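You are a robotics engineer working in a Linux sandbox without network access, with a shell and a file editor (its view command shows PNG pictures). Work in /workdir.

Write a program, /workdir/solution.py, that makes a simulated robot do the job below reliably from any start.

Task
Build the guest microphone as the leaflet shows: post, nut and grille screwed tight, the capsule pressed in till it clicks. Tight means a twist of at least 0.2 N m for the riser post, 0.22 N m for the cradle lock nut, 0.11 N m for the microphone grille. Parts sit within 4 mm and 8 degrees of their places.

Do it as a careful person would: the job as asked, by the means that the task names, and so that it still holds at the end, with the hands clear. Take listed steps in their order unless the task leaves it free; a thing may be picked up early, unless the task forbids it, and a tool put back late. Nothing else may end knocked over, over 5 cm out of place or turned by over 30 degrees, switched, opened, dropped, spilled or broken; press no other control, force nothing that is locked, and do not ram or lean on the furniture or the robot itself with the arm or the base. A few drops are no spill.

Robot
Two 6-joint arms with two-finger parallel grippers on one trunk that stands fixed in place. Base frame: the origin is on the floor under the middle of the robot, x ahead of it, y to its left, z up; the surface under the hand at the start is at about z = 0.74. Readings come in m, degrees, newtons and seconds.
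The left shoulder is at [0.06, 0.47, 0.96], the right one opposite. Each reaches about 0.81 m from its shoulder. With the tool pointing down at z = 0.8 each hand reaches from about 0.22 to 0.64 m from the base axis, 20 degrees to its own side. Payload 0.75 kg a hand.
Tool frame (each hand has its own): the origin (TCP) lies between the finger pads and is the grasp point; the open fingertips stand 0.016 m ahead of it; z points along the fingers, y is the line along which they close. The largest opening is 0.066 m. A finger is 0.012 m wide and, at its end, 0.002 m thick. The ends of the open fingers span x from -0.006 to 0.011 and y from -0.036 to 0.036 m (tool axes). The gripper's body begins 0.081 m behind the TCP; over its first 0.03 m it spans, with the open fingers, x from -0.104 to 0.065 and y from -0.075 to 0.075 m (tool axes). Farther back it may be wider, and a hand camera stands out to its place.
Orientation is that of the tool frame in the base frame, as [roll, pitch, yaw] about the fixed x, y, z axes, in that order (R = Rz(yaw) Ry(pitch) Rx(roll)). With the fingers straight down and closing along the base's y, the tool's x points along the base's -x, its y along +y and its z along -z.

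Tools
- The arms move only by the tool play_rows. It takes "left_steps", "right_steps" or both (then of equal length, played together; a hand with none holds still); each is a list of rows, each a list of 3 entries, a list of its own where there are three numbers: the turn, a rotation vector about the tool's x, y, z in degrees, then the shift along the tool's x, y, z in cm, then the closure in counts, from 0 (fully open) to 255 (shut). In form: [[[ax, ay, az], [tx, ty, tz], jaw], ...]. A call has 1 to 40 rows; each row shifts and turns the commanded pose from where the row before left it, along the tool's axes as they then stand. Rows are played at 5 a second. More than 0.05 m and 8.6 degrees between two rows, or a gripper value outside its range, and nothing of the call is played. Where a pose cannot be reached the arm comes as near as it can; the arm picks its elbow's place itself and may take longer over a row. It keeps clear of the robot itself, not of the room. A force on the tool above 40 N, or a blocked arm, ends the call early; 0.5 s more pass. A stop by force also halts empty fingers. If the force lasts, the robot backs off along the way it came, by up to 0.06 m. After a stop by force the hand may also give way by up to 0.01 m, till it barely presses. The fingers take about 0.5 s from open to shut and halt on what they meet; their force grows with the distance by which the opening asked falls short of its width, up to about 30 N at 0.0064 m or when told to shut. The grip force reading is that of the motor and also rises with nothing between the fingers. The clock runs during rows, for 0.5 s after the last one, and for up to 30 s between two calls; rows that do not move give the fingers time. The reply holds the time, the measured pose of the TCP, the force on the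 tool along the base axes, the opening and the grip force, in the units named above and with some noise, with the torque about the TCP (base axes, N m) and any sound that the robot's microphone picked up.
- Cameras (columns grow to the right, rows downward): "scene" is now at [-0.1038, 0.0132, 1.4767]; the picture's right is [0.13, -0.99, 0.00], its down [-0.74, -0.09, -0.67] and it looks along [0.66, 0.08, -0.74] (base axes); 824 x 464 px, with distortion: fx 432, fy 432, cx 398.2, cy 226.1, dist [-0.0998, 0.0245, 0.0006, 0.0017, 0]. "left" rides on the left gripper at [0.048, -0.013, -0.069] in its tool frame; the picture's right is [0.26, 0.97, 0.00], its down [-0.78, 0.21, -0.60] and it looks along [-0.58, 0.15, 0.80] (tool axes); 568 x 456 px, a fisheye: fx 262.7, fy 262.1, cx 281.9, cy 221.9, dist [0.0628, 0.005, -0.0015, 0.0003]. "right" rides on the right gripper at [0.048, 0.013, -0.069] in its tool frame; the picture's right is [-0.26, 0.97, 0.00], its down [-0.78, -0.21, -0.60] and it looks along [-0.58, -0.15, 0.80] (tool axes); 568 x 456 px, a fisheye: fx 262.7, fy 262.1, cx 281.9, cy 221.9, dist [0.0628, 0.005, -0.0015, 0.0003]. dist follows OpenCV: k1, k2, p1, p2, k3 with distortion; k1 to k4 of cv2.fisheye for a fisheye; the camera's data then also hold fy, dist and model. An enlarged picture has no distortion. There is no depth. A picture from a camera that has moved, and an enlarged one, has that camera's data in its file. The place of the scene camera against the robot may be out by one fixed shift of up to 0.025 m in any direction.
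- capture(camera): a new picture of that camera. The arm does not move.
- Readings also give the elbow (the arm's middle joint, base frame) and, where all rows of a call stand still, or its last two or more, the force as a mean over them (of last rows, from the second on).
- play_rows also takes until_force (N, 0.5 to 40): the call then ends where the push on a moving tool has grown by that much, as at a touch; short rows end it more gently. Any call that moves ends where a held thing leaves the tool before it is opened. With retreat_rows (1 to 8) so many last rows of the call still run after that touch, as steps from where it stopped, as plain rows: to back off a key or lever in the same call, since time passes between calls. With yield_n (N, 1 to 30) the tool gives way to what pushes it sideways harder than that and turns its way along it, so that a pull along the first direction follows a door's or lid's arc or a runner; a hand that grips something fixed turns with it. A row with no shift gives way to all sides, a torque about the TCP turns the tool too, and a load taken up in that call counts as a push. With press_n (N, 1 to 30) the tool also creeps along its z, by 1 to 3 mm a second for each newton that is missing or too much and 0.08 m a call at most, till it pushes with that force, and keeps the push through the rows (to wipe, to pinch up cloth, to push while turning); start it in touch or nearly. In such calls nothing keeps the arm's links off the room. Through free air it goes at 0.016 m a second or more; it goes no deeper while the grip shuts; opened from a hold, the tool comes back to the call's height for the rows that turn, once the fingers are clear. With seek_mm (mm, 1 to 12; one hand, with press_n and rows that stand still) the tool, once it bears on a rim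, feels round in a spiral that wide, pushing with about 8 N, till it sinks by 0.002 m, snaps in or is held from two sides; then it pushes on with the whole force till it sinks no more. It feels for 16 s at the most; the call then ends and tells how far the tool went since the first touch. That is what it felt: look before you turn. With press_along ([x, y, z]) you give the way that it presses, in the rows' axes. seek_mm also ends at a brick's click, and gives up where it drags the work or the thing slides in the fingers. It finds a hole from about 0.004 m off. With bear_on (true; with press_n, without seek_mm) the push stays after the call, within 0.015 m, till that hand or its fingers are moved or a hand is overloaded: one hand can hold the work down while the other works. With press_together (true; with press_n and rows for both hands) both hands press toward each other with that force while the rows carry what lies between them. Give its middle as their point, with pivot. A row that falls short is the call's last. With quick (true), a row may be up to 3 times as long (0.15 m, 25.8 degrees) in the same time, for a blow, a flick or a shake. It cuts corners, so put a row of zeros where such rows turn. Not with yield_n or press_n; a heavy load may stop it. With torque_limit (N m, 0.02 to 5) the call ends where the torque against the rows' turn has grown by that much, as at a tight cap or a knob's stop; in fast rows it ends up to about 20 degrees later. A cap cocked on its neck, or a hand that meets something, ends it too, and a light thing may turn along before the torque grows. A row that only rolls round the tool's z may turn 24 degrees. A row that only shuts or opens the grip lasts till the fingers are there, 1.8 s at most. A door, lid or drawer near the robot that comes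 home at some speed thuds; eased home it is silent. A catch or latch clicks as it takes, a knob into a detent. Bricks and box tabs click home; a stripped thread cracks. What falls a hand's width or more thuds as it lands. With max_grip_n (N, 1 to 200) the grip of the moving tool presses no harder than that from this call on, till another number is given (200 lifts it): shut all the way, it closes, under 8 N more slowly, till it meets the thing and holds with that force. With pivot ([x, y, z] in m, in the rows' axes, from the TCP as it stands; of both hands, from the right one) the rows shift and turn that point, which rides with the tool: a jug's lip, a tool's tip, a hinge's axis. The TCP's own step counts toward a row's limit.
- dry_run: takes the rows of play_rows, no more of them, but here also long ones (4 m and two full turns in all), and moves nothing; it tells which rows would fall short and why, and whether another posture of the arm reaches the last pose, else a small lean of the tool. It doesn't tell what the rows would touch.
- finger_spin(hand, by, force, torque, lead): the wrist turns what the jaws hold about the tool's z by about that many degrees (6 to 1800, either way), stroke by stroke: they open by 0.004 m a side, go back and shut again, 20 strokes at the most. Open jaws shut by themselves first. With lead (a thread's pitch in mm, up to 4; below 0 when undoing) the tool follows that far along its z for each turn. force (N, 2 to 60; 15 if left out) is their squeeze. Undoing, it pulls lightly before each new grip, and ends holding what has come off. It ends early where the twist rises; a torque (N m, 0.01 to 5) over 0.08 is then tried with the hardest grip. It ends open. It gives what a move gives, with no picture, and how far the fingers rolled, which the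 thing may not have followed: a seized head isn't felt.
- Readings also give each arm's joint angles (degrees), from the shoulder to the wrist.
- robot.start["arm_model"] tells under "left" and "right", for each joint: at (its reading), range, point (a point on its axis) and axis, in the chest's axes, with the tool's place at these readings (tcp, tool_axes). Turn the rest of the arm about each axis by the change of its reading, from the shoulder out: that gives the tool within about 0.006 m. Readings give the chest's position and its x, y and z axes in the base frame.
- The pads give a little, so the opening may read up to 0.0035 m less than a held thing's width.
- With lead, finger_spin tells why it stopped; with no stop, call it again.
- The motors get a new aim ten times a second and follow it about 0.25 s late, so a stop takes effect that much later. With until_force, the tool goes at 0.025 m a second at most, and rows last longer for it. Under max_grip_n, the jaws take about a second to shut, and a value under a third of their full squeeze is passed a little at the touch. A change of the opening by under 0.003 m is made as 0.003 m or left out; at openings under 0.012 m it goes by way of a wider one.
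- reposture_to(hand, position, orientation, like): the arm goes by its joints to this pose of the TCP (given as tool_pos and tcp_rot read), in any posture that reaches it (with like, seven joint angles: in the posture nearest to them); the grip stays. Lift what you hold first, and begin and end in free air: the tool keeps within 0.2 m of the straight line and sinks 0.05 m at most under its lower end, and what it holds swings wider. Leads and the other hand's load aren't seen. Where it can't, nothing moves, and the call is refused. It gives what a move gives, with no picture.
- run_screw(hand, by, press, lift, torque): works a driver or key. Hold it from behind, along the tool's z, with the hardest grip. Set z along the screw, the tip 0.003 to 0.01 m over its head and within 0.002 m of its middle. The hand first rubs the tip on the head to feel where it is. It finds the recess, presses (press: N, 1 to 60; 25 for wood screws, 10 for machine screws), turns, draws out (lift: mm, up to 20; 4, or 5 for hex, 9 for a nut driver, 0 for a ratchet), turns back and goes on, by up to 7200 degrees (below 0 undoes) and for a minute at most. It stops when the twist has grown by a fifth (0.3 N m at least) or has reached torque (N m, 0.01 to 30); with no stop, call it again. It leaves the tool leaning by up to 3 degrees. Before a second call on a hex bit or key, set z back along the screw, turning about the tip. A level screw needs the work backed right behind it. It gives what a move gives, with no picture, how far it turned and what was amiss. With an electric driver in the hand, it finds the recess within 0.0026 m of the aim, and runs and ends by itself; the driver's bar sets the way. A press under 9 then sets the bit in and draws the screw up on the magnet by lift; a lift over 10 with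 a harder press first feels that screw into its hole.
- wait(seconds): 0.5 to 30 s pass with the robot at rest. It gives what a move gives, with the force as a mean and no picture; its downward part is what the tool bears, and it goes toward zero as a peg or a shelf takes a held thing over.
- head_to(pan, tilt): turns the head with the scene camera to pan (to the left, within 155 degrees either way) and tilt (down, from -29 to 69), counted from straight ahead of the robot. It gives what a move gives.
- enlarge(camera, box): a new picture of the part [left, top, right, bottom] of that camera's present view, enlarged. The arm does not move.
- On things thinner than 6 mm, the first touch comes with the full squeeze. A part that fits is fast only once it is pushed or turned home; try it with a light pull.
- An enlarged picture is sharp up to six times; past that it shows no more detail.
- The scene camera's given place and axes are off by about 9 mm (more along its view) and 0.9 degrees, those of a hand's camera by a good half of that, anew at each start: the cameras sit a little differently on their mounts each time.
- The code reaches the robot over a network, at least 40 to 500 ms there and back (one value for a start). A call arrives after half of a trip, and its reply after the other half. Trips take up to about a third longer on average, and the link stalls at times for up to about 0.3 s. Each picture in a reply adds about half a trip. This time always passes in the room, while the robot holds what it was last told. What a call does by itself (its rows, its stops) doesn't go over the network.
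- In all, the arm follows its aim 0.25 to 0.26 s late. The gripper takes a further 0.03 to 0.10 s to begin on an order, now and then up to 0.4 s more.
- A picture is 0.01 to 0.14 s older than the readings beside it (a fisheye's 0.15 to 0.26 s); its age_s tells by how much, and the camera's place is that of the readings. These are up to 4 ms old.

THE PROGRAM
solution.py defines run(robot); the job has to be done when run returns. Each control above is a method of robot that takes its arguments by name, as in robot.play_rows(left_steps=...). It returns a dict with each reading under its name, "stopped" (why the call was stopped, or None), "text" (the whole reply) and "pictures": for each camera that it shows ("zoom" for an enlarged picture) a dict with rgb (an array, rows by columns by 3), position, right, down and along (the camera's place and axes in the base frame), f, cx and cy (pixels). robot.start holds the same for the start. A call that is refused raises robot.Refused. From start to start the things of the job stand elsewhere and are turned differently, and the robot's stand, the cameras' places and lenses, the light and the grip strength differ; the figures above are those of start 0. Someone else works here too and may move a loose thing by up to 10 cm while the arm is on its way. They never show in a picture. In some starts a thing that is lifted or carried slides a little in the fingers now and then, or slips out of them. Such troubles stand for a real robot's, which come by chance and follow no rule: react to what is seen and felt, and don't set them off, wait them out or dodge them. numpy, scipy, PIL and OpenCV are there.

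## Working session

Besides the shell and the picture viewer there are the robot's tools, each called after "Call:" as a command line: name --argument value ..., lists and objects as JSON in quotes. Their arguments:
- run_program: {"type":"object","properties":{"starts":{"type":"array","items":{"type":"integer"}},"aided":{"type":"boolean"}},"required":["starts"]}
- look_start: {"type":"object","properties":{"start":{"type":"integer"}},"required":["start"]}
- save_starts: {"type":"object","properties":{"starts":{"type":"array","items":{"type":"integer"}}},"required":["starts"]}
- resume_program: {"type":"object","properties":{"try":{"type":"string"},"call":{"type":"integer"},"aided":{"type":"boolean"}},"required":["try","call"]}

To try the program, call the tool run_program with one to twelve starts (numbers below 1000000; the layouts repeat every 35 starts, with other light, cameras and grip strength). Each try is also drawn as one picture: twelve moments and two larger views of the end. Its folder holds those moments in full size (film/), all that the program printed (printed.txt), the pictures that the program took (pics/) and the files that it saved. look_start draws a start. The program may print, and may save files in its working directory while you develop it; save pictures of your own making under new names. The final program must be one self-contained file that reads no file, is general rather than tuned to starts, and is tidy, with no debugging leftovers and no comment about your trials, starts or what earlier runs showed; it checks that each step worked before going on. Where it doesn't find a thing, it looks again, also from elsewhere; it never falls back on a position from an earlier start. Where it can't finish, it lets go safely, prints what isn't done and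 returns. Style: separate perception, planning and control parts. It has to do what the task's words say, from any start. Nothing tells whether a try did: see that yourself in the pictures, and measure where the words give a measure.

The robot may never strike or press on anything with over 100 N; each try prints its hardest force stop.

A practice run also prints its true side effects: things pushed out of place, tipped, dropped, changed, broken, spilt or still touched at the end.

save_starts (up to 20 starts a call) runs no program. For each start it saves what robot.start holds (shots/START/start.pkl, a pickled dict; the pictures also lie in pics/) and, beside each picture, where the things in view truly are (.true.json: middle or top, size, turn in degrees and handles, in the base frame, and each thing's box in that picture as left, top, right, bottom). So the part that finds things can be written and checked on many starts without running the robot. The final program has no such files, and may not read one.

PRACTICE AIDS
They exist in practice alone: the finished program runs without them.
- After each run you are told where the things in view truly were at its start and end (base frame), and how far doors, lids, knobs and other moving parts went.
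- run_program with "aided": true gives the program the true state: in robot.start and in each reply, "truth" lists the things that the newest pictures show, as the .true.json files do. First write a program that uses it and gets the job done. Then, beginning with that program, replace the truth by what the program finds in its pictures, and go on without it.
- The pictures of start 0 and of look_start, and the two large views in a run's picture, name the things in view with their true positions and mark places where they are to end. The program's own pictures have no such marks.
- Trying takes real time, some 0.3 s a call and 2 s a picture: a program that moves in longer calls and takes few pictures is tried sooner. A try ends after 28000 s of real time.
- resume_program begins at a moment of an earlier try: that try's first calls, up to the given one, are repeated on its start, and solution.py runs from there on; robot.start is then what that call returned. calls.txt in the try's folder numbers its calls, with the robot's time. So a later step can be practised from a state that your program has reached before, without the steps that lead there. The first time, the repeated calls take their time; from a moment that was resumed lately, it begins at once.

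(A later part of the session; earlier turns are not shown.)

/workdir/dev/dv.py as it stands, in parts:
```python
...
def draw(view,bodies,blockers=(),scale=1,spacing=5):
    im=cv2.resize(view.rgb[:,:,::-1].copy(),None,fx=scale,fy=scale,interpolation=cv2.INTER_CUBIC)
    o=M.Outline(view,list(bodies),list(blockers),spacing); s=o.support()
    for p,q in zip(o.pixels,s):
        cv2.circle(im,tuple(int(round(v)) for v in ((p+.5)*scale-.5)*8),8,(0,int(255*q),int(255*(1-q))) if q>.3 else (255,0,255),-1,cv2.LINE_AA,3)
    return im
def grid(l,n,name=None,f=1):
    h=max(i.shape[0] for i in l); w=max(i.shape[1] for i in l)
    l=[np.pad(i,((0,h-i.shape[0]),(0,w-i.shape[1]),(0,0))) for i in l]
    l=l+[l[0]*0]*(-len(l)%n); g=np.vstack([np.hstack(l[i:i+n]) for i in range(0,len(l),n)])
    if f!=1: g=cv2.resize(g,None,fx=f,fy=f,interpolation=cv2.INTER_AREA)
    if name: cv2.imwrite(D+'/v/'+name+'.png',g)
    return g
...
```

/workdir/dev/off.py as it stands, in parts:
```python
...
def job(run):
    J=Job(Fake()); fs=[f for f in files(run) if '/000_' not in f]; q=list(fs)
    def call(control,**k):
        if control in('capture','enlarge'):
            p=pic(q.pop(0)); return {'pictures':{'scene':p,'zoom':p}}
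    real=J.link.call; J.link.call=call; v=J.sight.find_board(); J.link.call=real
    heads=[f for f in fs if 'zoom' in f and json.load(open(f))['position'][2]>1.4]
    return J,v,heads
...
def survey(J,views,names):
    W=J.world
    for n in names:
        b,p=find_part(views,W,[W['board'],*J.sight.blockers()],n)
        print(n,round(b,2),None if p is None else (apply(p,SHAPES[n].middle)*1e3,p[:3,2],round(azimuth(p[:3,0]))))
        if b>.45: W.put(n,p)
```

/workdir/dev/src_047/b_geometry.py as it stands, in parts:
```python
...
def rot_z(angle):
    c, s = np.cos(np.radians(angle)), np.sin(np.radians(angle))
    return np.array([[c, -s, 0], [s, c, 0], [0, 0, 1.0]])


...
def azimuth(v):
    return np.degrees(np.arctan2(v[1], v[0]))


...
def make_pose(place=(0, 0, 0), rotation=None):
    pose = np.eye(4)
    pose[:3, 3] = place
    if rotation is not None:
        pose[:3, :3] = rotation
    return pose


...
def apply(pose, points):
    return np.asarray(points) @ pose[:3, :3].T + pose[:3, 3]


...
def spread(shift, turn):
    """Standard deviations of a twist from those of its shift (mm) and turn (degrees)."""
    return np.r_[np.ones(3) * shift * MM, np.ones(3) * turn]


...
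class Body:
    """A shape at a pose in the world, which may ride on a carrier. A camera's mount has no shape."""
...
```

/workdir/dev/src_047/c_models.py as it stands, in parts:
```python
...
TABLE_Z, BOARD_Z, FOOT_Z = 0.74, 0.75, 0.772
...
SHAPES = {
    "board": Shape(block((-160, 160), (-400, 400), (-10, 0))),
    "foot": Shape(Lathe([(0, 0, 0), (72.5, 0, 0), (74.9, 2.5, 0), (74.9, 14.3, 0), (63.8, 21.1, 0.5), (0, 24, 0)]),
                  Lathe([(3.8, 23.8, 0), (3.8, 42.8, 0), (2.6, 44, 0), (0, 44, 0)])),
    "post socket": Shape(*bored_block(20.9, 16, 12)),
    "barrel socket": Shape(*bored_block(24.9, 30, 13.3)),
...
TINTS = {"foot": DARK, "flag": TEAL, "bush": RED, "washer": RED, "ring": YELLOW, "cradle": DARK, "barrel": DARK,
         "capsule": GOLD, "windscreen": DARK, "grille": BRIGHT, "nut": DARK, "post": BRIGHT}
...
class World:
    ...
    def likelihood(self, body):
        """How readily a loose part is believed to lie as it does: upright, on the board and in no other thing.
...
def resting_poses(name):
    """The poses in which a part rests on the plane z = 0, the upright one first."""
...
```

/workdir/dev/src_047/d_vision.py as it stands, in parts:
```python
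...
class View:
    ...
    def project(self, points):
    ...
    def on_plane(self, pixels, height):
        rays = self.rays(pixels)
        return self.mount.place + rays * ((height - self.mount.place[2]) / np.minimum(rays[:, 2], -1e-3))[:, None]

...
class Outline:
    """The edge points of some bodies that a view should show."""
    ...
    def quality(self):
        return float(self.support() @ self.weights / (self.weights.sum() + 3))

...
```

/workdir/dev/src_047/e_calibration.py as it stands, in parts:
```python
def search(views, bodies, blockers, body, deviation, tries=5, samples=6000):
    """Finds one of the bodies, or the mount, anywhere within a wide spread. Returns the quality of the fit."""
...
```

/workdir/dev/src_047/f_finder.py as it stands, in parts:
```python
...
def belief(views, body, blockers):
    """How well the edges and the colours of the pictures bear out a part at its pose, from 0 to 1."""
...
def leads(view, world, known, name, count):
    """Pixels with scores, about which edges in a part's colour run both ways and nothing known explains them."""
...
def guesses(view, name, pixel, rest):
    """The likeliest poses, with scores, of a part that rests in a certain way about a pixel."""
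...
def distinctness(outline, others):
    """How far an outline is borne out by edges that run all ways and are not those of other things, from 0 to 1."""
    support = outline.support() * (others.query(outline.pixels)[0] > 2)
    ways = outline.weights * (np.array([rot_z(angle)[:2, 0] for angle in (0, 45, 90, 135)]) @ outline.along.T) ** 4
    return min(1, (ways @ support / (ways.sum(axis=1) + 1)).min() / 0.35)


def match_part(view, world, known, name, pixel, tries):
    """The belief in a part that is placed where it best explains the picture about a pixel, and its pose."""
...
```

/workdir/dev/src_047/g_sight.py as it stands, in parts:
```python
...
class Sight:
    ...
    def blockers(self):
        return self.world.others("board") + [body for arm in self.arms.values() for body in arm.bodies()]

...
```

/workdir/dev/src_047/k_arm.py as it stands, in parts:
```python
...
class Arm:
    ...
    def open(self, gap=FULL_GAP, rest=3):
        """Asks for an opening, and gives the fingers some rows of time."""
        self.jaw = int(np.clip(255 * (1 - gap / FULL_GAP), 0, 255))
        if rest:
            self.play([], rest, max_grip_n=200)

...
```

```bash
cd /workdir/runs; ls 047_start100; ls 047_start100/pics | head -80; head -c 5000 047_start100/printed.txt; echo; head -c 7000 047_start100/dbg.txt
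```

```text
calls.txt
ck_1070_2323.0.pkl
ck_1113_2410.2.pkl
ck_1149_2469.7.pkl
ck_1178_2518.3.pkl
ck_1212_2576.4.pkl
ck_1261_2678.9.pkl
ck_1603_3385.3.pkl
ck_234_609.8.pkl
ck_465_1107.1.pkl
ck_528_1223.3.pkl
dbg.txt
film
film.png
o001_washer.jpg
o002_washer.jpg
o003_washer.jpg
o004_post.jpg
o005_post.jpg
o006_post.jpg
o007_post.jpg
o008_post.jpg
o009_post.jpg
o010_post.jpg
o011_post.jpg
o012_post.jpg
o013_post.jpg
o014_post.jpg
o015_post.jpg
o016_post.jpg
o017_post.jpg
o018_post.jpg
o019_post.jpg
o020_post.jpg
o021_cradle.jpg
o022_cradle.jpg
o023_cradle.jpg
o024_cradle.jpg
o025_cradle.jpg
o026_cradle.jpg
o027_nut.jpg
o028_nut.jpg
o029_nut.jpg
o030_nut.jpg
o031_nut.jpg
o032_nut.jpg
o033_nut.jpg
o034_nut.jpg
o035_nut.jpg
o036_nut.jpg
o037_cradle.jpg
o038_cradle.jpg
o039_nut.jpg
o040_nut.jpg
o041_nut.jpg
o042_nut.jpg
o043_nut.jpg
o044_nut.jpg
o045_nut.jpg
o046_nut.jpg
o047_cradle.jpg
o048_cradle.jpg
o049_nut.jpg
o050_nut.jpg
o051_nut.jpg
o052_nut.jpg
o053_nut.jpg
o054_cradle.jpg
o055_cradle.jpg
o056_nut.jpg
o057_cradle.jpg
o058_cradle.jpg
o059_nut.jpg
o060_nut.jpg
o061_nut.jpg
o062_nut.jpg
o063_cradle.jpg
o064_bush.jpg
o065_bush.jpg
o066_bush.jpg
o067_bush.jpg
o068_bush.jpg
o069_barrel.jpg
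o070_barrel.jpg
o071_barrel.jpg
o072_flag.jpg
o073_flag.jpg
o074_flag.jpg
o075_ring.jpg
o076_ring.jpg
o077_ring.jpg
o078_capsule.jpg
o079_capsule.jpg
o080_capsule.jpg
o081_capsule.jpg
o082_capsule.jpg
o083_grille.jpg
o084_grille.jpg
o085_grille.jpg
o086_barrel.jpg
o087_grille.jpg
o088_grille.jpg
o089_grille.jpg
o090_grille.jpg
o091_grille.jpg
o092_grille.jpg
o093_grille.jpg
o094_grille.jpg
o095_grille.jpg
o096_grille.jpg
o097_grille.jpg
o098_grille.jpg
o099_nut.jpg
o100_nut.jpg
o101_cradle.jpg
o102_barrel.jpg
o103_nut.jpg
o104_nut.jpg
o105_nut.jpg
o106_nut.jpg
o107_nut.jpg
o108_cradle.jpg
o109_flag.jpg
o110_flag.jpg
o111_flag.jpg
pics
printed.txt
solution.py
000_left.json
000_left.png
000_right.json
000_right.png
000_scene.json
000_scene.png
006_scene.json
006_scene.png
007_zoom.json
007_zoom.png
008_zoom.json
008_zoom.png
009_zoom.json
009_zoom.png
011_zoom.json
011_zoom.png
012_zoom.json
012_zoom.png
013_zoom.json
013_zoom.png
014_zoom.json
014_zoom.png
016_zoom.json
016_zoom.png
018_zoom.json
018_zoom.png
020_zoom.json
020_zoom.png
021_zoom.json
021_zoom.png
022_zoom.json
022_zoom.png
024_zoom.json
024_zoom.png
025_zoom.json
025_zoom.png
027_zoom.json
027_zoom.png
030_left.json
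030_left.png
031_zoom.json
031_zoom.png
032_left.json
032_left.png
035_left.json
035_left.png
037_left.json
037_left.png
040_left.json
040_left.png
043_left.json
043_left.png
045_left.json
045_left.png
048_left.json
048_left.png
050_left.json
050_left.png
054_right.json
054_right.png
055_zoom.json
055_zoom.png
056_right.json
056_right.png
059_right.json
059_right.png
062_right.json
062_right.png
065_right.json
065_right.png
067_right.json
067_right.png
070_right.json
070_right.png
072_right.json
072_right.png
075_right.json
075_right.png
077_left.json
077_left.png
Trying again: the post is not found.
Trying again: the post is not found.
Trying again: the post is not found.

FORCE redo
survey foot flag bush washer ring cradle barrel capsule windscreen grille nut post missing cpu33
survey post missing cpu4
find_camera 0.93 [ 45.3 -15.8 -78.8]
find_camera 0.89 [ 41.8  12.7 -68. ]
survey post missing cpu3
find post [58 t131]
 survey post missing
 survey post missing cpu5
 survey post missing cpu3
 survey post missing cpu5
 survey post missing cpu3
 survey post missing
 survey post missing
 survey post missing cpu3
 survey post missing
 survey post missing
 survey post missing cpu3
 survey post missing
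 survey post missing cpu3
 survey post missing cpu3
 survey post missing
 survey post missing cpu3
 survey post missing cpu3
 survey post missing
 !! Trouble the post is not found
>> Trying again: the post is not found.
recover [99 t263]
 review [99 t263]
  survey post missing cpu4
find post [104 t266]
 survey post missing
 survey post missing cpu4
 survey post missing
 survey post missing cpu4
 survey post missing cpu3
 survey post missing
 survey post missing
 survey post missing cpu3
 survey post missing
 survey post missing
 survey post missing
 survey post missing
 survey post missing cpu3
 survey post missing cpu3
 survey post missing
 survey post missing
 survey post missing
 survey post missing
 !! Trouble the post is not found
>> Trying again: the post is not found.
recover [145 t393]
 review [145 t393]
  survey post missing cpu4
find post [150 t397]
 survey post missing
 survey post missing cpu4
 survey post missing
 survey post missing cpu3
 survey post missing cpu3
 survey post missing
 survey post missing
 survey post missing
 survey post missing
 survey post missing
 survey post missing
 survey post missing
 survey post missing
 survey post missing cpu3
 survey post missing
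 survey post missing
 survey post missing cpu3
 survey post missing
 !! Trouble the post is not found
>> Trying again: the post is not found.
recover [191 t523]
 review [191 t523]
  survey post missing cpu4
move washer [196 t526]
 plan_move <right washer final=False lean 35 cam 0.6 h11.0 c1.4 [  59   55   65  -22   29 -145]> <right washer final=True lean 35 cam 0.6 h11.0 c1.4 [ 31  55  61  38  46 107]> cpu3
  examine o001 washer 0.83  
 grasp True gap 31.6 sq 12.2
 insert <right washer final=True lean 35 cam 0.6 h11.0 c1.4 [ 31  55  61  38  46 107]> [205 t555]
  examine o002 washer 0.84  misfit s1.2 h29.3 t1.4 y0.0
  lower 23.0..13.0 got 20.0 s2.3 F5
  feel 20.0 -> 15.4 in 3 F[3.3 0.1 0.4] 
  lower 13.0..0.0 got 2.7 s0.8 F2
 examine o003 washer 0.85  misfit s0.7 h0.7 t0.1 y0.0
** washer misfit s0.7 h0.7 t0.1 y0.0 
== checkpoint washer call 234 t 609.8
find post [234 t610]
 survey post
FOUND post [653.5 241.9 761. ] 90
move post [236 t610]
 plan_move <left post final=False lean 22 cam 0.3 h38.0 c2.1 [ -16   63   44  -18   57 -102]> <left post final=False lean 20 cam 0.3 h38.0 c0.8 [-54  40  91  27  45  92]> cpu4
   seek post
  examine o004 post 0.64  
 grasp True gap 21.0 sq 33.5
 set_down <left post final=False lean 20 cam 0.3 h38.0 c0.8 [-54  40  91  27  45  92]> [247 t642]
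  examine o005 post 0.82  
  lower 6.0..-2.0 got 0.3 s1.8 F-0
  seek post
 examine o006 post 0.61  
move post [259 t664]
 plan_move <left post final=False lean 17 cam 0.3 h38.0 c1.1 [-39  50  70 -14  70 -50]> <left post final=True lean 75 cam -1.0 h38.0 c0.7 [ -42   61   66 -139   26  146]>
   seek post
  examine o007 post 0.55  
 grasp True gap 21.0 sq 32.8
 insert <left post final=True lean 75 cam -1.0 h38.0 c0.7 [ -42   61   66 -139   26  146]> [267 t684]
  examine o008 post 0.77  misfit s1.8 h21.5 t3.4 y0.0
  lower 14.0..4.0 got 11.1 s2.5 F1
  feel 11.1 -> 5.6 in 1 F[-3.5  3.3 -2.1] 
 examine o009 post 0.77  misfit s0.3 h5.4 t0.1 y0.0
run_down post 0.0007 [290 t720]
 plan_orbit <orbit right lean 35 89..-11>
 examine o010 post 0.79  misfit s0.4 h5.5 t0.1 y0.0
 examine o011 post 0.79  misfit s0.3 h4.9 t0.1 y0.0
 examine o012 post 0.79  misfit s0.3 h4.2 t0.2 y0.0
 examine o013 post 0.78  misfit s0.4 h2.5 t0.2 y0.0
 examine o014 post 0.78  misfit s0.3 h0.7 t0.3 y0.0
tighten post 34 4 [385 t972]
 plan_orbit <orbit left lean 45 -29..-64>
 plan_orbit <orbit left lean 45 -29..-64>
 plan_orbit <orbit right lean 60 33..-22>
 plan_orbit <orbit right lean 50 103..65>
 plan_orbit <orbit right lean 60 33..-22>
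 plan_orbit <orbit right lean 60 33..-22>
 examine o015 post 0.75  misfit s0.5 h0.8 t0.1 y0.0
 tug 33: 21.2 20.4/19 20.4/6 20.4/12 20.4/19 20.4/9 20.4/11 20.4/15 20.4/16 20.4/17 20.4/27 20.4/24 C h-1.0 o0 
 examine o016 post 0.72  misfit s0.7 h0.9 t0.0 y0.0
 tug 23: 20.4 20.4/19 20.4/20 20.4/21 20.4/25 20.4/20 20.4/19 20.4/17 20.4/28 20.4/23 C h-1.0 o-0 
  seek post
 examine o017 post 0.71  misfit s0.8 h0.7 t0.2 y0.0
 tug 23: 20.6 21.0/24 21.2/38 21.4/25 F h0.4 o0 
  seek post
 examine o018 post 0.70  misfit s0.7 h0.7 t0.2 y0.0
 tug 24: 20.2 20.4/41 20.8/26 21.2/30 F h-0.3 o0 
 examine o019 post 0.72  misfit s0.9 h0.8 t0.5 y0.0
 tug 24: 20.4 20.4/37 20.8/29 21.2/36 F h-0.4 o-0 
  seek post
 examine o020 post 0.70  misfit s0.9 h0.9 t0.4 y0.0
 tug 25: 20.2 20.4/45 20.8/38 21.2/41 F h-0.6 o0 
** post misfit s0.9 h0.9 t0.4 y0.0 
== checkpoint post call 465 t 1107.1
move cradle [465 t1107]
 plan_move <left cradle final=False lean 5 cam 0.1 h10.5 c1.1 [-32  41  86  -2  58 -24]> <left cradle final=False lean 5 cam 0.1 h10.5 c1.0 [ -47   47   73   -4   57 -118]>
  examine o021 cradle 0.66  
 grasp True gap 22.4 sq 33.3
 set_down <left cradle final=False lean 5 cam 0.1 h10.5 c1.0 [ -47   47   73   -4   57 -118]> [475 t1129]
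  examine o022 cradle 0.73  
  lower 6.0..-2.0 got -0.1 s0.5 F7
 examine o023 cradle 0.72  
move cradle [489 t1149]
 plan_move <right cradle final=False lean 35 cam 0.6 h10.5 c1.4 [  60   53   69  -22   26 -146]> <right cradle final=True lean 35 cam 0.6 h10.5 c1.0 [ 31  46  64  33  47 117]>
  examine o024 cradle 0.67  
 grasp True gap 22.4 sq 32.7
 insert <right cradle final=True lean 35 cam 0.6 h10.5 c1.0 [ 31  46  64  33  47 117]> [500 t1173]
   seek cradle
  examine o025 cradle 0.75  misfit s0.6 h34.4 t0.5 y5.8
  lower 27.5..17.5 got 24.6 s2.0 F5
  feel 24.6 -> 21.2 in 2 F[ 1.8  0.7 -1.3] 
  lower 17.5..0.0 got 3.3 s0.4 F1
 examine o026 cradle 0.73  misfit s0.7 h0.5 t0.2 y0.1
** cradle misfit s0.7 h0.5 t0.2 y0.1 
== checkpoint cradle call 528 t 1223.3
move nut [528 t1223]
 plan_move <left nut final=False lean 50 cam 0.8 h10.0 c1.1 [-43  38 116  83  47  35]> <left nut final=True lean 50 cam 0.8 h10.0 c1.0 [ -44   56   50  -26   28 -147]>
  examine o027 nut 0.77  
 grasp True gap 23.2 sq 32.6
 insert <left nut final=True lean 50 cam 0.8 h10.0 c1.0 [ -44   56   50  -26   28 -147]> [538 t1249]
  examine o028 nut 0.77  misfit s1.4 h19.8 t1.5 y0.0
  lower 16.5..6.5 got 15.0 s1.0 F1
  feel 15.0 -> 8.3 in 2 F[ 3.7 -3.1 -0.9] 
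 examine o029 nut 0.79  misfit s0.6 h7.3 t1.4 y0.0
run_down nut 0.0007 [562 t1293]
 plan_orbit <orbit right lean 35 89..-11>
 examine o030 nut 0.78  misfit s0.6 h7.4 t0.4 y0.0
 examine o031 nut 0.79  misfit s0.3 h6.8 t0.4 y0.0
 examine o032 nut 0.79  misfit s0.4 h5.2
```

```bash
cd /workdir/dev; export OPENBLAS_NUM_THREADS=1; cat > p1.py <<'E'
from off import *
J,v,H=job('047_start100')
W=J.world
print(len(H)); print([h.split('/')[-1] for h in H[:20]])
J.sight.survey
names=[n for n in TINTS if n!='post']
survey(J,v,names)
known=[W['board'],*J.sight.blockers()]
for vw in v:
    for s,p in leads(vw,W,known,'post',9):
        b,pose=match_part(vw,W,known,'post',p,3)
        print(round(s,4),p,vw.on_plane(p,BOARD_Z+.02)[0]*1e3,round(b,2),apply(pose,SHAPES['post'].middle)*1e3,pose[:3,2])
E
timeout 500 python p1.py
```

```text
33
['007_zoom.json', '008_zoom.json', '009_zoom.json', '011_zoom.json', '012_zoom.json', '013_zoom.json', '014_zoom.json', '016_zoom.json', '018_zoom.json', '020_zoom.json', '021_zoom.json', '022_zoom.json', '024_zoom.json', '025_zoom.json', '027_zoom.json', '082_zoom.json', '083_zoom.json', '085_zoom.json', '131_zoom.json', '132_zoom.json']
foot 0.9 (array([550.76, -56.11, 772.04]), array([-0.,  0.,  1.]), 0)
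flag 0.88 (array([ 407.56, -277.06,  766.  ]), array([0., 0., 1.]), 74)
bush 0.85 (array([528.72,  78.18, 762.5 ]), array([0., 0., 1.]), 0)
washer 0.82 (array([423.52,  84.23, 754.5 ]), array([0., 0., 1.]), 0)
ring 0.84 (array([340.18, -21.73, 754.54]), array([-0.52, -0.01,  0.86]), 0)
cradle 0.83 (array([439.61, 224.98, 759.01]), array([0., 0., 1.]), 157)
barrel 0.84 (array([ 603.86, -379.21,  809.  ]), array([0., 0., 1.]), 0)
capsule 0.66 (array([ 617.94, -287.33,  764.5 ]), array([-0.,  0.,  1.]), 0)
windscreen 0.87 (array([660.54, 159.19, 775.8 ]), array([-0., -0.,  1.]), 0)
grille 0.84 (array([ 541.93, -450.24,  773.69]), array([0., 0., 1.]), 0)
nut 0.89 (array([464.32, 310.21, 756.5 ]), array([0., 0., 1.]), 0)
0.1323 [232 100] [706.31 380.56 770.  ] 0.33 [745.42 381.04 751.  ] [-0.18  0.98  0.  ]
0.1278 [308  96] [710.67 301.38 770.  ] 0.36 [754.67 296.41 751.  ] [-0.13  0.99  0.  ]
0.1118 [364 104] [696.42 240.42 770.  ] 0.3 [663.18 243.8  761.  ] [-0.19 -0.98 -0.  ]
0.0804 [472  96] [706.23 128.47 770.  ] 0.38 [751.81 160.2  751.  ] [-0.03  1.    0.  ]
0.0562 [652 216] [531.27 -51.58 770.  ] 0.27 [477.9  -16.29 777.  ] [-0.68 -0.73 -0.  ]
0.0509 [176  96] [714.27 441.6  770.  ] 0.31 [767.96 424.19 751.  ] [-0.93 -0.36  0.  ]
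0.049 [616 424] [308.55 -12.56 770.  ] 0.21 [318.46   1.96 751.  ] [ 0.04 -1.   -0.  ]
0.0448 [312  40] [805.82 313.53 770.  ] 0.28 [816.9 316.5 751. ] [-0.96 -0.26 -0.  ]
0.0429 [396  48] [788.97 217.91 770.  ] 0.22 [778.83 243.52 780.5 ] [-0.  0. -1.]
0.0606 [128 440] [304.67 -19.82 770.  ] 0.15 [339.24 -43.18 752.82] [ 0.12 -0.99  0.05]
0.0594 [600 228] [ 518.53 -454.65  770.  ] 0.29 [ 513.03 -437.76  791.28] [-0.4  -0.    0.92]
0.0574 [156 224] [532.16 -52.49 770.  ] 0.13 [491.35 -50.2  813.46] [-0.13 -0.01  0.99]
0.0531 [596 108] [ 682.22 -504.48  770.  ] 0.28 [ 697.8 -541.1  751. ] [-1.   -0.04  0.  ]
0.0529 [660 408] [ 326.79 -438.53  770.  ] 0.22 [ 340.3  -404.91  751.  ] [0.03 1.   0.  ]
0.044 [600 176] [ 585.12 -476.56  770.  ] 0.0 [ 560.4  -456.83  761.  ] [ 0.8 -0.6  0. ]
0.0413 [ 76 436] [308.9   20.53 770.  ] 0.36 [318.56   2.77 751.  ] [ 0.04 -1.   -0.  ]
0.0398 [428 368] [ 367.94 -265.76  770.  ] 0.68 [ 367.7  -247.14  789.29] [-0.5   0.25  0.83]
0.0394 [180 436] [307.59 -60.3  770.  ] 0.21 [337.26 -78.79 751.98] [ 0.04 -1.    0.01]
```

View /workdir/runs/047_start100/pics/007_zoom.png

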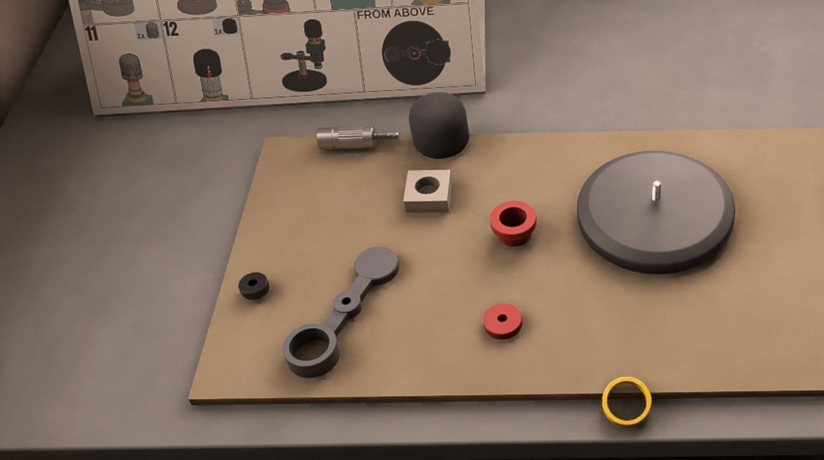

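```bash
cd /workdir/dev; export OPENBLAS_NUM_THREADS=1; sed -n 1,238p src/d_vision.py
```

```text
# =============================================================================
# Perception: pictures, and fitting shapes to their edges
# =============================================================================

def camera_pose(picture):
    axes = np.array([picture["right"], picture["down"], picture["along"]]).T
    return make_pose(picture["position"], Rotation.from_matrix(axes).as_matrix())


class View:
    """One picture with its lens. Pictures from one stand of a camera share a mount."""

    def __init__(self, picture, mount, board_tone=None):
        self.mount, self.rgb, self.board_tone = mount, picture["rgb"], board_tone
        self.model, self.dist = picture.get("model"), picture.get("dist")
        self.focal = np.array([picture["f"], picture.get("fy", picture["f"])])
        self.centre = np.array([picture["cx"], picture["cy"]]) - 0.5
        self.size = np.array(self.rgb.shape[1::-1])
        self.tone = cv2.GaussianBlur(self.rgb.astype(np.float32) + 25, (0, 0), 0.7)
        self.grain = float(np.median(np.linalg.norm(np.diff(np.log(self.tone[::4]), axis=1), axis=2)))
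        self.edge_maps = {}
        self.middle, corner = self.rays([self.size / 2, self.size * 0]) @ mount.pose[:3, :3]
        self.field = 1.1 * angle_between(self.middle, corner)

    def project(self, points):
        x, y, z = np.moveaxis(apply(inverse(self.mount.pose), points), -1, 0)
        k = self.dist
        if self.model == "fisheye":
            off = np.hypot(x, y) + 1e-12
            t = np.arctan2(off, z)
            scale = t * np.polyval([k[3], k[2], k[1], k[0], 1], t * t) / off
            x, y = x * scale, y * scale
        else:
            x, y = x / np.maximum(z, 1e-4), y / np.maximum(z, 1e-4)
            if self.model == "radial":
                rr = np.minimum(x * x + y * y, 4.0)
                gain = np.polyval([k[4], k[1], k[0], 1], rr)
                x, y = (x * gain + 2 * k[2] * x * y + k[3] * (rr + 2 * x * x),
                        y * gain + 2 * k[3] * x * y + k[2] * (rr + 2 * y * y))
        return np.stack([x, y], axis=-1) * self.focal + self.centre

    def rays(self, pixels):
        """Unit directions in the world through the given pixels."""
        flat = ((np.reshape(pixels, (-1, 2)) - self.centre) / self.focal).astype(float)
        if self.model == "fisheye":
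            seen = np.linalg.norm(flat, axis=1)
            t = seen.copy()
            for _ in range(8):
                t = seen / np.polyval([*self.dist[::-1], 1], t * t)
            local = np.c_[unit(flat) * np.sin(t)[:, None], np.cos(t)]
        else:
            if self.model == "radial":
                flat = cv2.undistortPoints(flat[:, None], np.eye(3), np.asarray(self.dist, float))[:, 0]
            local = unit(np.c_[flat, np.ones(len(flat))])
        return local @ self.mount.pose[:3, :3].T

    def on_plane(self, pixels, height):
        rays = self.rays(pixels)
        return self.mount.place + rays * ((height - self.mount.place[2]) / np.minimum(rays[:, 2], -1e-3))[:, None]

    def shows(self, pixels, margin=3):
        inside = ((pixels > margin) & (pixels < self.size - 1 - margin)).all(axis=-1)
        if self.model == "fisheye":
            inside &= np.linalg.norm(pixels - self.centre, axis=-1) < 1.08 * self.focal[0]
        return inside

    def may_show(self, body):
        offset = body.middle - self.mount.place
        span = np.degrees(np.arcsin(min(body.shape.radius / np.linalg.norm(offset), 1)))
        return span == 90 or angle_between(offset, self.mount.pose[:3, :3] @ self.middle) < self.field + span

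    def pixel_size(self, points):
        return np.linalg.norm(points - self.mount.place, axis=-1) / self.focal[0]

    def sample(self, image, pixels):
        return cv2.remap(image, pixels.astype(np.float32), None, cv2.INTER_LINEAR, borderMode=cv2.BORDER_REPLICATE)

    def balance(self, board):
        """Takes the colour of the board as the one that others are measured against."""
        pixels = self.project(twist_grid((0, 0.14, 0.01), (1, 0.38, 0.01))[:, :3] + board.place)
        tone = np.log(self.sample(self.tone, pixels[self.shows(pixels)][None])[0])
        self.board_tone = np.median(tone[tone[:, 1] >= np.percentile(tone[:, 1], 30)], axis=0)

    def clarity(self, strength):
        return strength ** 2 / (strength ** 2 + (0.015 + 2 * self.grain) ** 2)

    def edge_map(self, cell):
        """For eight directions, how clearly an edge across it runs through each cell of pixels."""
        if cell not in self.edge_maps:
            gx, gy = (cv2.Sobel(np.log(self.tone), cv2.CV_32F, *d, scale=0.125) for d in ((1, 0), (0, 1)))
            xx, xy, yy = (cv2.transform(a * b, np.ones((1, 3))) for a, b in ((gx, gx), (gx, gy), (gy, gy)))
            along, across = cv2.GaussianBlur(xx - yy, (0, 0), 1), cv2.GaussianBlur(2 * xy, (0, 0), 1)
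            strength = np.hypot(along, across) + 1e-9
            clear, maps = self.clarity(np.sqrt(strength) * 0.7), []
            for angle in np.arange(8) * np.pi / 4:
                match = (float(np.cos(angle)) * along + float(np.sin(angle)) * across) / strength
                wide = cv2.dilate(clear * np.maximum(match, 0) ** 2, np.ones((cell | 1, cell | 1)))
                maps.append(np.pad(cv2.GaussianBlur(wide[::cell, ::cell], (0, 0), 0.7), 1))
            self.edge_maps[cell] = np.array(maps)
        return self.edge_maps[cell]


class Outline:
    """The edge points of some bodies that a view should show."""

    def __init__(self, view, bodies, blockers, spacing):
        self.view, self.bodies = view, bodies
        eye, pieces = view.mount.place, [np.zeros((0, 11))]
        for index, body in enumerate(bodies):
            if view.may_show(body):
                pose = body.pose
                turn = pose[:3, :3].T
                step = min(spacing * view.pixel_size(body.middle), body.shape.radius / 5)
                for solid in body.shape.solids:
                    points, tangents, weights, offsets = solid.outline(apply(inverse(pose), eye), step)
                    pieces.append(np.c_[apply(pose, points), tangents @ turn, offsets @ turn, weights,
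                                        np.full(len(points), index)])
        rows = np.vstack(pieces)
        rows = rows[view.shows(view.project(rows[:, :3]))]
        for body in filter(view.may_show, dict.fromkeys([*bodies, *blockers])):
            rays = rows[:, :3] + rows[:, 6:9] - eye
            rows = rows[body.depth(eye, rays) > 1 - 0.8 * MM / np.linalg.norm(rays, axis=1)]
        self.points, self.weights, self.owner = rows[:, :3], rows[:, 9], rows[:, 10].astype(int)
        self.pixels = view.project(self.points)
        self.by_shift = np.stack([(view.project(self.points + 1e-5 * e) - self.pixels) / 1e-5 for e in np.eye(3)], 2)
        self.along = unit(np.einsum("nij,nj->ni", self.by_shift, rows[:, 3:6]))
        self.across = self.along[:, ::-1] * [1, -1]

    def flow(self, body):
        """How the pixels move with a twist of a body or a camera's mount, and of all that ride on it."""
        sign = np.array([body in each.chain() for each in self.bodies], float)[self.owner] - (body is self.view.mount)
        by_turn = np.radians(np.cross((self.points - body.place)[:, None], self.by_shift))
        return np.concatenate([self.by_shift, by_turn], axis=2) * sign[:, None, None]

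    def edges(self, reach):
        """Offsets and clarity of the clearest picture edges across each point, within reach pixels."""
        steps = np.arange(-reach - 2, reach + 3.0)
        line = self.pixels[:, None] + steps[:, None] * self.across[:, None]
        tone = sum(self.view.sample(self.view.tone, line + k * self.along[:, None]) for k in (-1.5, 0, 1.5)) / 3
        slope = np.linalg.norm(tone[:, 2:] - tone[:, :-2], axis=2) / 2
        left, middle, right = slope[:, :-2], slope[:, 1:-1], slope[:, 2:]
        peaks = np.where((middle > left) & (middle >= right), middle, 0) / tone[:, 2:-2].mean(axis=2)
        offsets = steps[2:-2] + 0.5 * (left - right) / np.minimum(left - 2 * middle + right, -1e-6)
        best = np.argsort(-peaks, axis=1)[:, :3]
        peaks = np.take_along_axis(peaks, best, 1)
        return np.take_along_axis(offsets, best, 1), self.view.clarity(peaks) * np.sqrt(peaks / (peaks[:, :1] + 1e-9))

    def slack(self):
        """How far in pixels a true edge may lie from the drawn one."""
        return np.hypot(0.6, 0.2 * MM / self.view.pixel_size(self.points))

    def support(self):
        """For each point, how well the picture bears it out (0 to 1)."""
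        if len(self.points) == 0:
            return np.zeros(0)
        slack = 1.5 * self.slack()[:, None]
        offsets, clarity = self.edges(int(np.ceil(2 * slack.max())))
        return (clarity * np.exp(-0.5 * (offsets / slack) ** 2)).max(axis=1)

    def quality(self):
        return float(self.support() @ self.weights / (self.weights.sum() + 3))

    def scan(self, body, twists, cell):
        """How well the outline would lie on picture edges after each of many twists of the body."""
        maps = self.view.edge_map(cell)
        moved = (self.pixels[..., None] + self.flow(body) @ twists.T) / cell + 1.5
        column = moved[:, 0].clip(0, maps.shape[2] - 1).astype(int)
        row = moved[:, 1].clip(0, maps.shape[1] - 1).astype(int)
        way = np.round(np.arctan2(self.across[:, 1], self.across[:, 0]) / (np.pi / 8)).astype(int) % 8
        return self.weights @ maps[way[:, None], row, column] / (self.weights.sum() + 3)


def fit(views, bodies, blockers, free, reach, spacing=5.0, priors=None):
    """Moves the free bodies and mounts till the outlines of the bodies lie on picture edges.

    free maps each to the spread of its offset about its prior, by default its present
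    offset. reach is how far the outlines may be off at first. Returns the covariance
    of each one's twist.
    """
    movers = sorted(free, key=lambda body: -len(body.chain()))
    priors = [(priors or {}).get(body, body.offset) for body in movers]
    stiffness = np.zeros((6 * len(movers),) * 2)
    for i, body in enumerate(movers):
        stiffness[6 * i:6 * i + 6, 6 * i:6 * i + 6] = information(free[body])
    normal, last = stiffness, False
    while not last:
        last = reach <= 0.6 * MM
        terms = []
        for view in views:
            outline = Outline(view, bodies, blockers, spacing)
            if len(outline.points):
                slack = outline.slack()
                width = np.maximum(slack, 0.5 * reach / view.pixel_size(outline.points)).clip(0, 25)
                offsets, clarity = outline.edges(int(np.ceil(2.2 * np.percentile(width, 90))))
                flow = np.hstack([np.einsum("ni,nij->nj", outline.across, outline.flow(body)) for body in movers])
                terms.append((flow, offsets, clarity * outline.weights[:, None], slack, width))
        if not terms:
            break
        flow, offsets, clarity, slack, width = (np.concatenate(column) for column in zip(*terms))
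        strayed = np.concatenate([twist_between(body.placed(prior), body.pose) for prior, body in zip(priors, movers)])
        twist = np.zeros(len(strayed))
        for narrowing in (1, 0.85, 0.7, 0.55, 0.45):
            scale = np.maximum(slack, width * narrowing)[:, None]
            weights = clarity * np.exp(-0.5 * ((offsets - (flow @ twist)[:, None]) / scale) ** 2)
            pick = weights.argmax(axis=1)[:, None]
            weights = (np.take_along_axis(weights, pick, 1) / (2 * scale) ** 2)
            normal = stiffness + flow.T @ (flow * weights)
            twist = np.linalg.solve(normal, flow.T @ (np.take_along_axis(offsets, pick, 1) * weights)[:, 0]
                                    - stiffness @ strayed)
        for i, body in enumerate(movers):
            body.pose = nudged(body.pose, twist[6 * i:6 * i + 6])
        reach *= 0.45
    covariance = np.linalg.inv(normal)
    return {body: covariance[6 * i:6 * i + 6, 6 * i:6 * i + 6] for i, body in enumerate(movers)}


def information(deviation):
    """The inverse covariance of a twist, from six standard deviations or from a covariance."""
    return np.diag(1 / np.maximum(deviation, 1e-6) ** 2) if np.ndim(deviation) == 1 else np.linalg.inv(deviation)


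def twist_grid(*ranges):
    """All twists from (index, limit, step) ranges of their components."""
    axes = [np.arange(-int(limit / step), int(limit / step) + 1) * step for _, limit, step in ranges]
    twists = np.zeros((np.prod([len(axis) for axis in axes]), 6))
    twists[:, [index for index, _, _ in ranges]] = np.stack(np.meshgrid(*axes), axis=-1).reshape(-1, len(axes))
    return twists


def best_apart(scores, twists, apart, count):
    """The best few twists that differ from each other by at least the given twist."""
    scores, chosen = scores.copy(), []
    while len(chosen) < count and scores.max() > 0:
        chosen.append(scores.argmax())
        scores[(abs(twists - twists[chosen[-1]]) <= apart).all(axis=1)] = 0
    return chosen
```

```bash
cd /workdir/dev; grep -n "post" src/c_models.py; sed -n '/^def resting_poses/,/^class /p' src/c_models.py | head -60; sed -n '/def likelihood/,/def [a-z]*(/p' src/c_models.py; sed -n '/def uneven/,/def [a-z]*(/p' src/c_models.py; sed -n '/def support/,/def [a-z]*(/p' src/c_models.py; cat dv.py | head -60
```

```text
25:    "post socket": Shape(*bored_block(20.9, 16, 12)),
29:    "post": Shape(Lathe([(0, 10, 0), (4.3, 10, 0), (4.3, 0, 1), (10.4, 0, 0), (11, 0.6, 0), (11, 55.4, 0),
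57:         "capsule": GOLD, "windscreen": DARK, "grille": BRIGHT, "nut": DARK, "post": BRIGHT}
60:FIXTURES = {"board": (0, 0), "post socket": (70, 220), "barrel socket": (70, -220), "capsule socket": (-70, -330)}
81:    "post": Part("foot", (0, 0, 32.5), (8, 56), 11.5, stop=5.5),
82:    "cradle": Part("post", (0, 0, 56), (9, 11), 25),
83:    "nut": Part("post", (0, 0, 67), (9, 13), 14, stop=8),
181:    """The cost of working through some postures: near a joint's limit, or so stretched that the hand is unsteady."""
358:    "post": [Grip(22, (38, 46, 30)), Grip(22, (20, 9), makeshift=True), Grip(7.4, (66,), makeshift=True)],
372:    "post": [Grip(31, (28,), roll=roll) for roll in (30, -30)],
388:SPIN_GRIPS = {"post": Grip(22, (38,)), "nut": Grip(25.4, (11.5,)), "grille": Grip(41, (22,))}
389:TIGHT_GRIPS = {"post": Grip(21.5, (9,)), "nut": Grip(24.5, (11,)), "grille": Grip(41, (22,))}
def resting_poses(name):
    """The poses in which a part rests on the plane z = 0, the upright one first."""
    shape = SHAPES[name]
    section = np.unique(shape.corners[:, 1:].round(5), axis=0)
    hull, poses = ConvexHull(section), []
    for (first, last), (y, z, offset) in zip(hull.simplices, hull.equations):
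        along = (section[[first, last]] - shape.middle[1:]) @ [-z, y]
        if y > -1e-6 and along.min() < -MM < MM < along.max() and np.ptp(along) > 5.5 * MM:
            tip = rot_y(angle_between([0, y, z], -UP)) @ rot_z(-90 if y > 1e-6 else 0)
            middle = tip @ shape.middle
            poses.append(make_pose([-middle[0], -middle[1], -offset], tip))
    return sorted((pose for pose in poses if pose[2, 2] > -0.99 or name not in REVERSIBLE), key=lambda pose: -pose[2, 2])
    def likelihood(self, body):
        """How readily a loose part is believed to lie as it does: upright, on the board and in no other thing.

        Places where it has been missed before count for less.
        """
        cloud = apply(body.pose, body.shape.cloud)
        if any((other.shape.distance(apply(inverse(other.pose), cloud)) < -3 * MM).mean() > 0.15
               for other in self.others("board", body.name)):
            return 0.0
        odd = 0.03 * (body.axis[2] < 0.999) + 0.05 * (body.axis[2] < -0.2)
        missed = sum(name == body.name and np.linalg.norm(place - body.middle) < 0.03 for name, place in self.misses)
        return 0.85 ** missed * (1 - odd) / (1 + (max(self.outside(body.middle), 0) / 0.16) ** 2)

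    def seat(self, name):
    def uneven(self, body):
        """Whether a part is so near a step in what bears it that it may lie aslant."""
        return np.ptp(self.support(body.middle + twist_grid((0, 1, 0.2), (1, 1, 0.2))[:, :3] * body.shape.radius)) > 0

    def likelihood(self, body):
    def support(self, points):
        """The height of the table, the board, a socket or the foot under each point."""
        heights = np.full(len(points), TABLE_Z)
        for body in map(self.bodies.get, FIXTURES):
            over = (abs(points - body.place) < body.shape.high - 3 * MM)[:, :2].all(axis=1)
            heights[over] = body.place[2] + body.shape.high[2]
        if "foot" in self:
            heights[np.linalg.norm((points - self["foot"].place)[:, :2], axis=1) < 0.066] = FOOT_Z
        return heights

    def uneven(self, body):
import types,glob,os,pickle,numpy as np,cv2
D=os.path.dirname(os.path.abspath(__file__))
def source(): return ''.join(open(f).read() for f in sorted(glob.glob(D+'/src/*.py')))
def load():
    m=types.ModuleType('M')
    for f in sorted(glob.glob(D+'/src/*.py')): exec(compile(open(f).read(),f,'exec'),m.__dict__)
    return m
M=load()
SHORT={'red damping washer':'washer','grey shock cradle':'cradle','red cradle bush':'bush','microphone barrel':'barrel','teal station flag':'flag','yellow marker ring':'ring','foam windscreen':'windscreen','riser post':'post','cradle lock nut':'nut','microphone capsule':'capsule','microphone grille':'grille','beige parts board':'board','cast microphone foot':'foot'}
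def draw(view,bodies,blockers=(),scale=1,spacing=5):
    im=cv2.resize(view.rgb[:,:,::-1].copy(),None,fx=scale,fy=scale,interpolation=cv2.INTER_CUBIC)
    o=M.Outline(view,list(bodies),list(blockers),spacing); s=o.support()
    for p,q in zip(o.pixels,s):
        cv2.circle(im,tuple(int(round(v)) for v in ((p+.5)*scale-.5)*8),8,(0,int(255*q),int(255*(1-q))) if q>.3 else (255,0,255),-1,cv2.LINE_AA,3)
    return im
def grid(l,n,name=None,f=1):
    h=max(i.shape[0] for i in l); w=max(i.shape[1] for i in l)
    l=[np.pad(i,((0,h-i.shape[0]),(0,w-i.shape[1]),(0,0))) for i in l]
    l=l+[l[0]*0]*(-len(l)%n); g=np.vstack([np.hstack(l[i:i+n]) for i in range(0,len(l),n)])
    if f!=1: g=cv2.resize(g,None,fx=f,fy=f,interpolation=cv2.INTER_AREA)
    if name: cv2.imwrite(D+'/v/'+name+'.png',g)
    return g
def truth0(s):
    import json; T={}
    for c in ['left','right','scene']:
        for t in json.load(open(f'{D}/../shots/{s}/pics/000_{c}.true.json'))['things']:
            if t['name'] in SHORT: T[SHORT[t['name']]]=t
    return T
```

```bash
cd /workdir/dev; export OPENBLAS_NUM_THREADS=1; sed -n 28,33p src/c_models.py; grep -n "BRIGHT" src/c_models.py | head -2; cat > p2.py <<'E'
from off import *
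J,v,H=job('047_start100')
W=J.world
names=[n for n in TINTS if n!='post']
survey(J,v,names)
known=[W['board'],*J.sight.blockers()]
bl=[b for b in known if b.name!='board']
ims=[]
def crop(vw,body,sc=5,r=70):
    im=dv.draw(vw,[body],bl,sc); c=(vw.project(body.middle)*sc).astype(int)
    return im[max(c[1]-r*sc//2,0):c[1]+r*sc//2,max(c[0]-r*sc,0):c[0]+r*sc]
def parts(vw,body):
    others = cKDTree(np.vstack([Outline(vw, known, [], 3).pixels, [-9, -9]]))
    q=quality([vw],[body],bl); b=belief([vw],body,bl)
    print('q',round(q,2),'belief',round(b,2),'dist',round(distinctness(Outline(vw,[body],bl,5),others),2),'lik',round(W.likelihood(body),2),body.middle*1e3,body.axis)
for vw,p in((v[0],[364,104]),(v[1],[428,368])):
    b,pose=match_part(vw,W,known,'post',np.array(p),3); body=Body('post',SHAPES['post'],pose); parts(vw,body); ims.append(crop(vw,body))
rest=resting_poses('post'); print([r[:3,2] for r in rest])
vw=v[0]
for r in rest:
    for s,p in guesses(vw,'post',np.array([364,104]),r): print(round(s,2),apply(p,SHAPES['post'].middle)*1e3,p[:3,2])
lying=[r for r in rest if abs(r[2,2])<.2][0]
for yaw in(-93,):
    a=azimuth(lying[:3,2]); pose=make_pose([.66,.233,BOARD_Z],rot_z(yaw-a))@lying
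    body=Body('post',SHAPES['post'],pose); parts(vw,body)
    search([vw],[body],bl,body,spread([6,6,.1],[.1,.1,6]),5); parts(vw,body); ims.append(crop(vw,body))
pickle.dump(None,open('/dev/null','wb'))
dv.grid(ims,2,'p2')
E
timeout 500 python p2.py | tail -25
```

```text
    "washer": Shape(tube(4.25, 16.85, 9, 0.5)),
    "post": Shape(Lathe([(0, 10, 0), (4.3, 10, 0), (4.3, 0, 1), (10.4, 0, 0), (11, 0.6, 0), (11, 55.4, 0),
                         (10.4, 56, 0), (3.7, 56, 1), (3.7, 80.2, 0), (2.9, 81, 0), (0, 81, 0)])),
    "cradle": Shape(tube(4.15, 11.85, 11, 0.3), tube(16.95, 22.4, 18, 0.3, (56, 0)),
                    Lathe([(0, 0, 0), (20, 0, 0), (20, 8.9, 1), (0, 8.9, 0)], (-50, 0)),
                    block((8, 37), (-6.8, 6.8), (0, 8.9)), block((-35, -8), (-6.8, 6.8), (0, 8.9))),
55:DARK, BRIGHT = ((-0.07, 0.15, -0.8), (0.08, 0.1, 0.55)), ((-0.07, 0.13, 0.1), (0.08, 0.1, 0.7))
57:         "capsule": GOLD, "windscreen": DARK, "grille": BRIGHT, "nut": DARK, "post": BRIGHT}
foot 0.9 (array([550.76, -56.11, 772.04]), array([-0.,  0.,  1.]), 0)
flag 0.88 (array([ 407.56, -277.06,  766.  ]), array([0., 0., 1.]), 74)
bush 0.85 (array([528.72,  78.18, 762.5 ]), array([0., 0., 1.]), 0)
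washer 0.82 (array([423.52,  84.23, 754.5 ]), array([0., 0., 1.]), 0)
ring 0.84 (array([340.18, -21.73, 754.54]), array([-0.52, -0.01,  0.86]), 0)
cradle 0.83 (array([439.61, 224.98, 759.01]), array([0., 0., 1.]), 157)
barrel 0.84 (array([ 603.86, -379.21,  809.  ]), array([0., 0., 1.]), 0)
capsule 0.66 (array([ 617.94, -287.33,  764.5 ]), array([-0.,  0.,  1.]), 0)
windscreen 0.87 (array([660.54, 159.19, 775.8 ]), array([-0., -0.,  1.]), 0)
grille 0.84 (array([ 541.93, -450.24,  773.69]), array([0., 0., 1.]), 0)
nut 0.89 (array([464.32, 310.21, 756.5 ]), array([0., 0., 1.]), 0)
q 0.41 belief 0.41 dist 0.76 lik 0.97 [663.18 243.8  761.  ] [-0.19 -0.98 -0.  ]
q 0.7 belief 0.7 dist 1 lik 0.97 [ 367.7  -247.14  789.29] [-0.5   0.25  0.83]
[array([0., 0., 1.]), array([1., 0., 0.]), array([ 0.,  0., -1.])]
0.24 [677.92 204.03 790.5 ] [0. 0. 1.]
0.48 [666.94 232.88 761.  ] [-0.14  0.99  0.  ]
0.39 [749.49 264.83 761.  ] [ 0.24 -0.97  0.  ]
0.39 [666.94 243.53 761.  ] [-0.14 -0.99  0.  ]
0.39 [664.28 248.86 761.  ] [ 0.72 -0.69  0.  ]
0.37 [709.55 235.54 761.  ] [0.24 0.97 0.  ]
0.27 [715.19 275.92 790.5 ] [ 0.  0. -1.]
q 0.2 belief 0.2 dist 0.36 lik 0.97 [660. 233. 761.] [-0.05 -1.    0.  ]
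q 0.54 belief 0.54 dist 1 lik 0.97 [649.45 241.02 761.  ] [-0.1 -1.   0. ]
```

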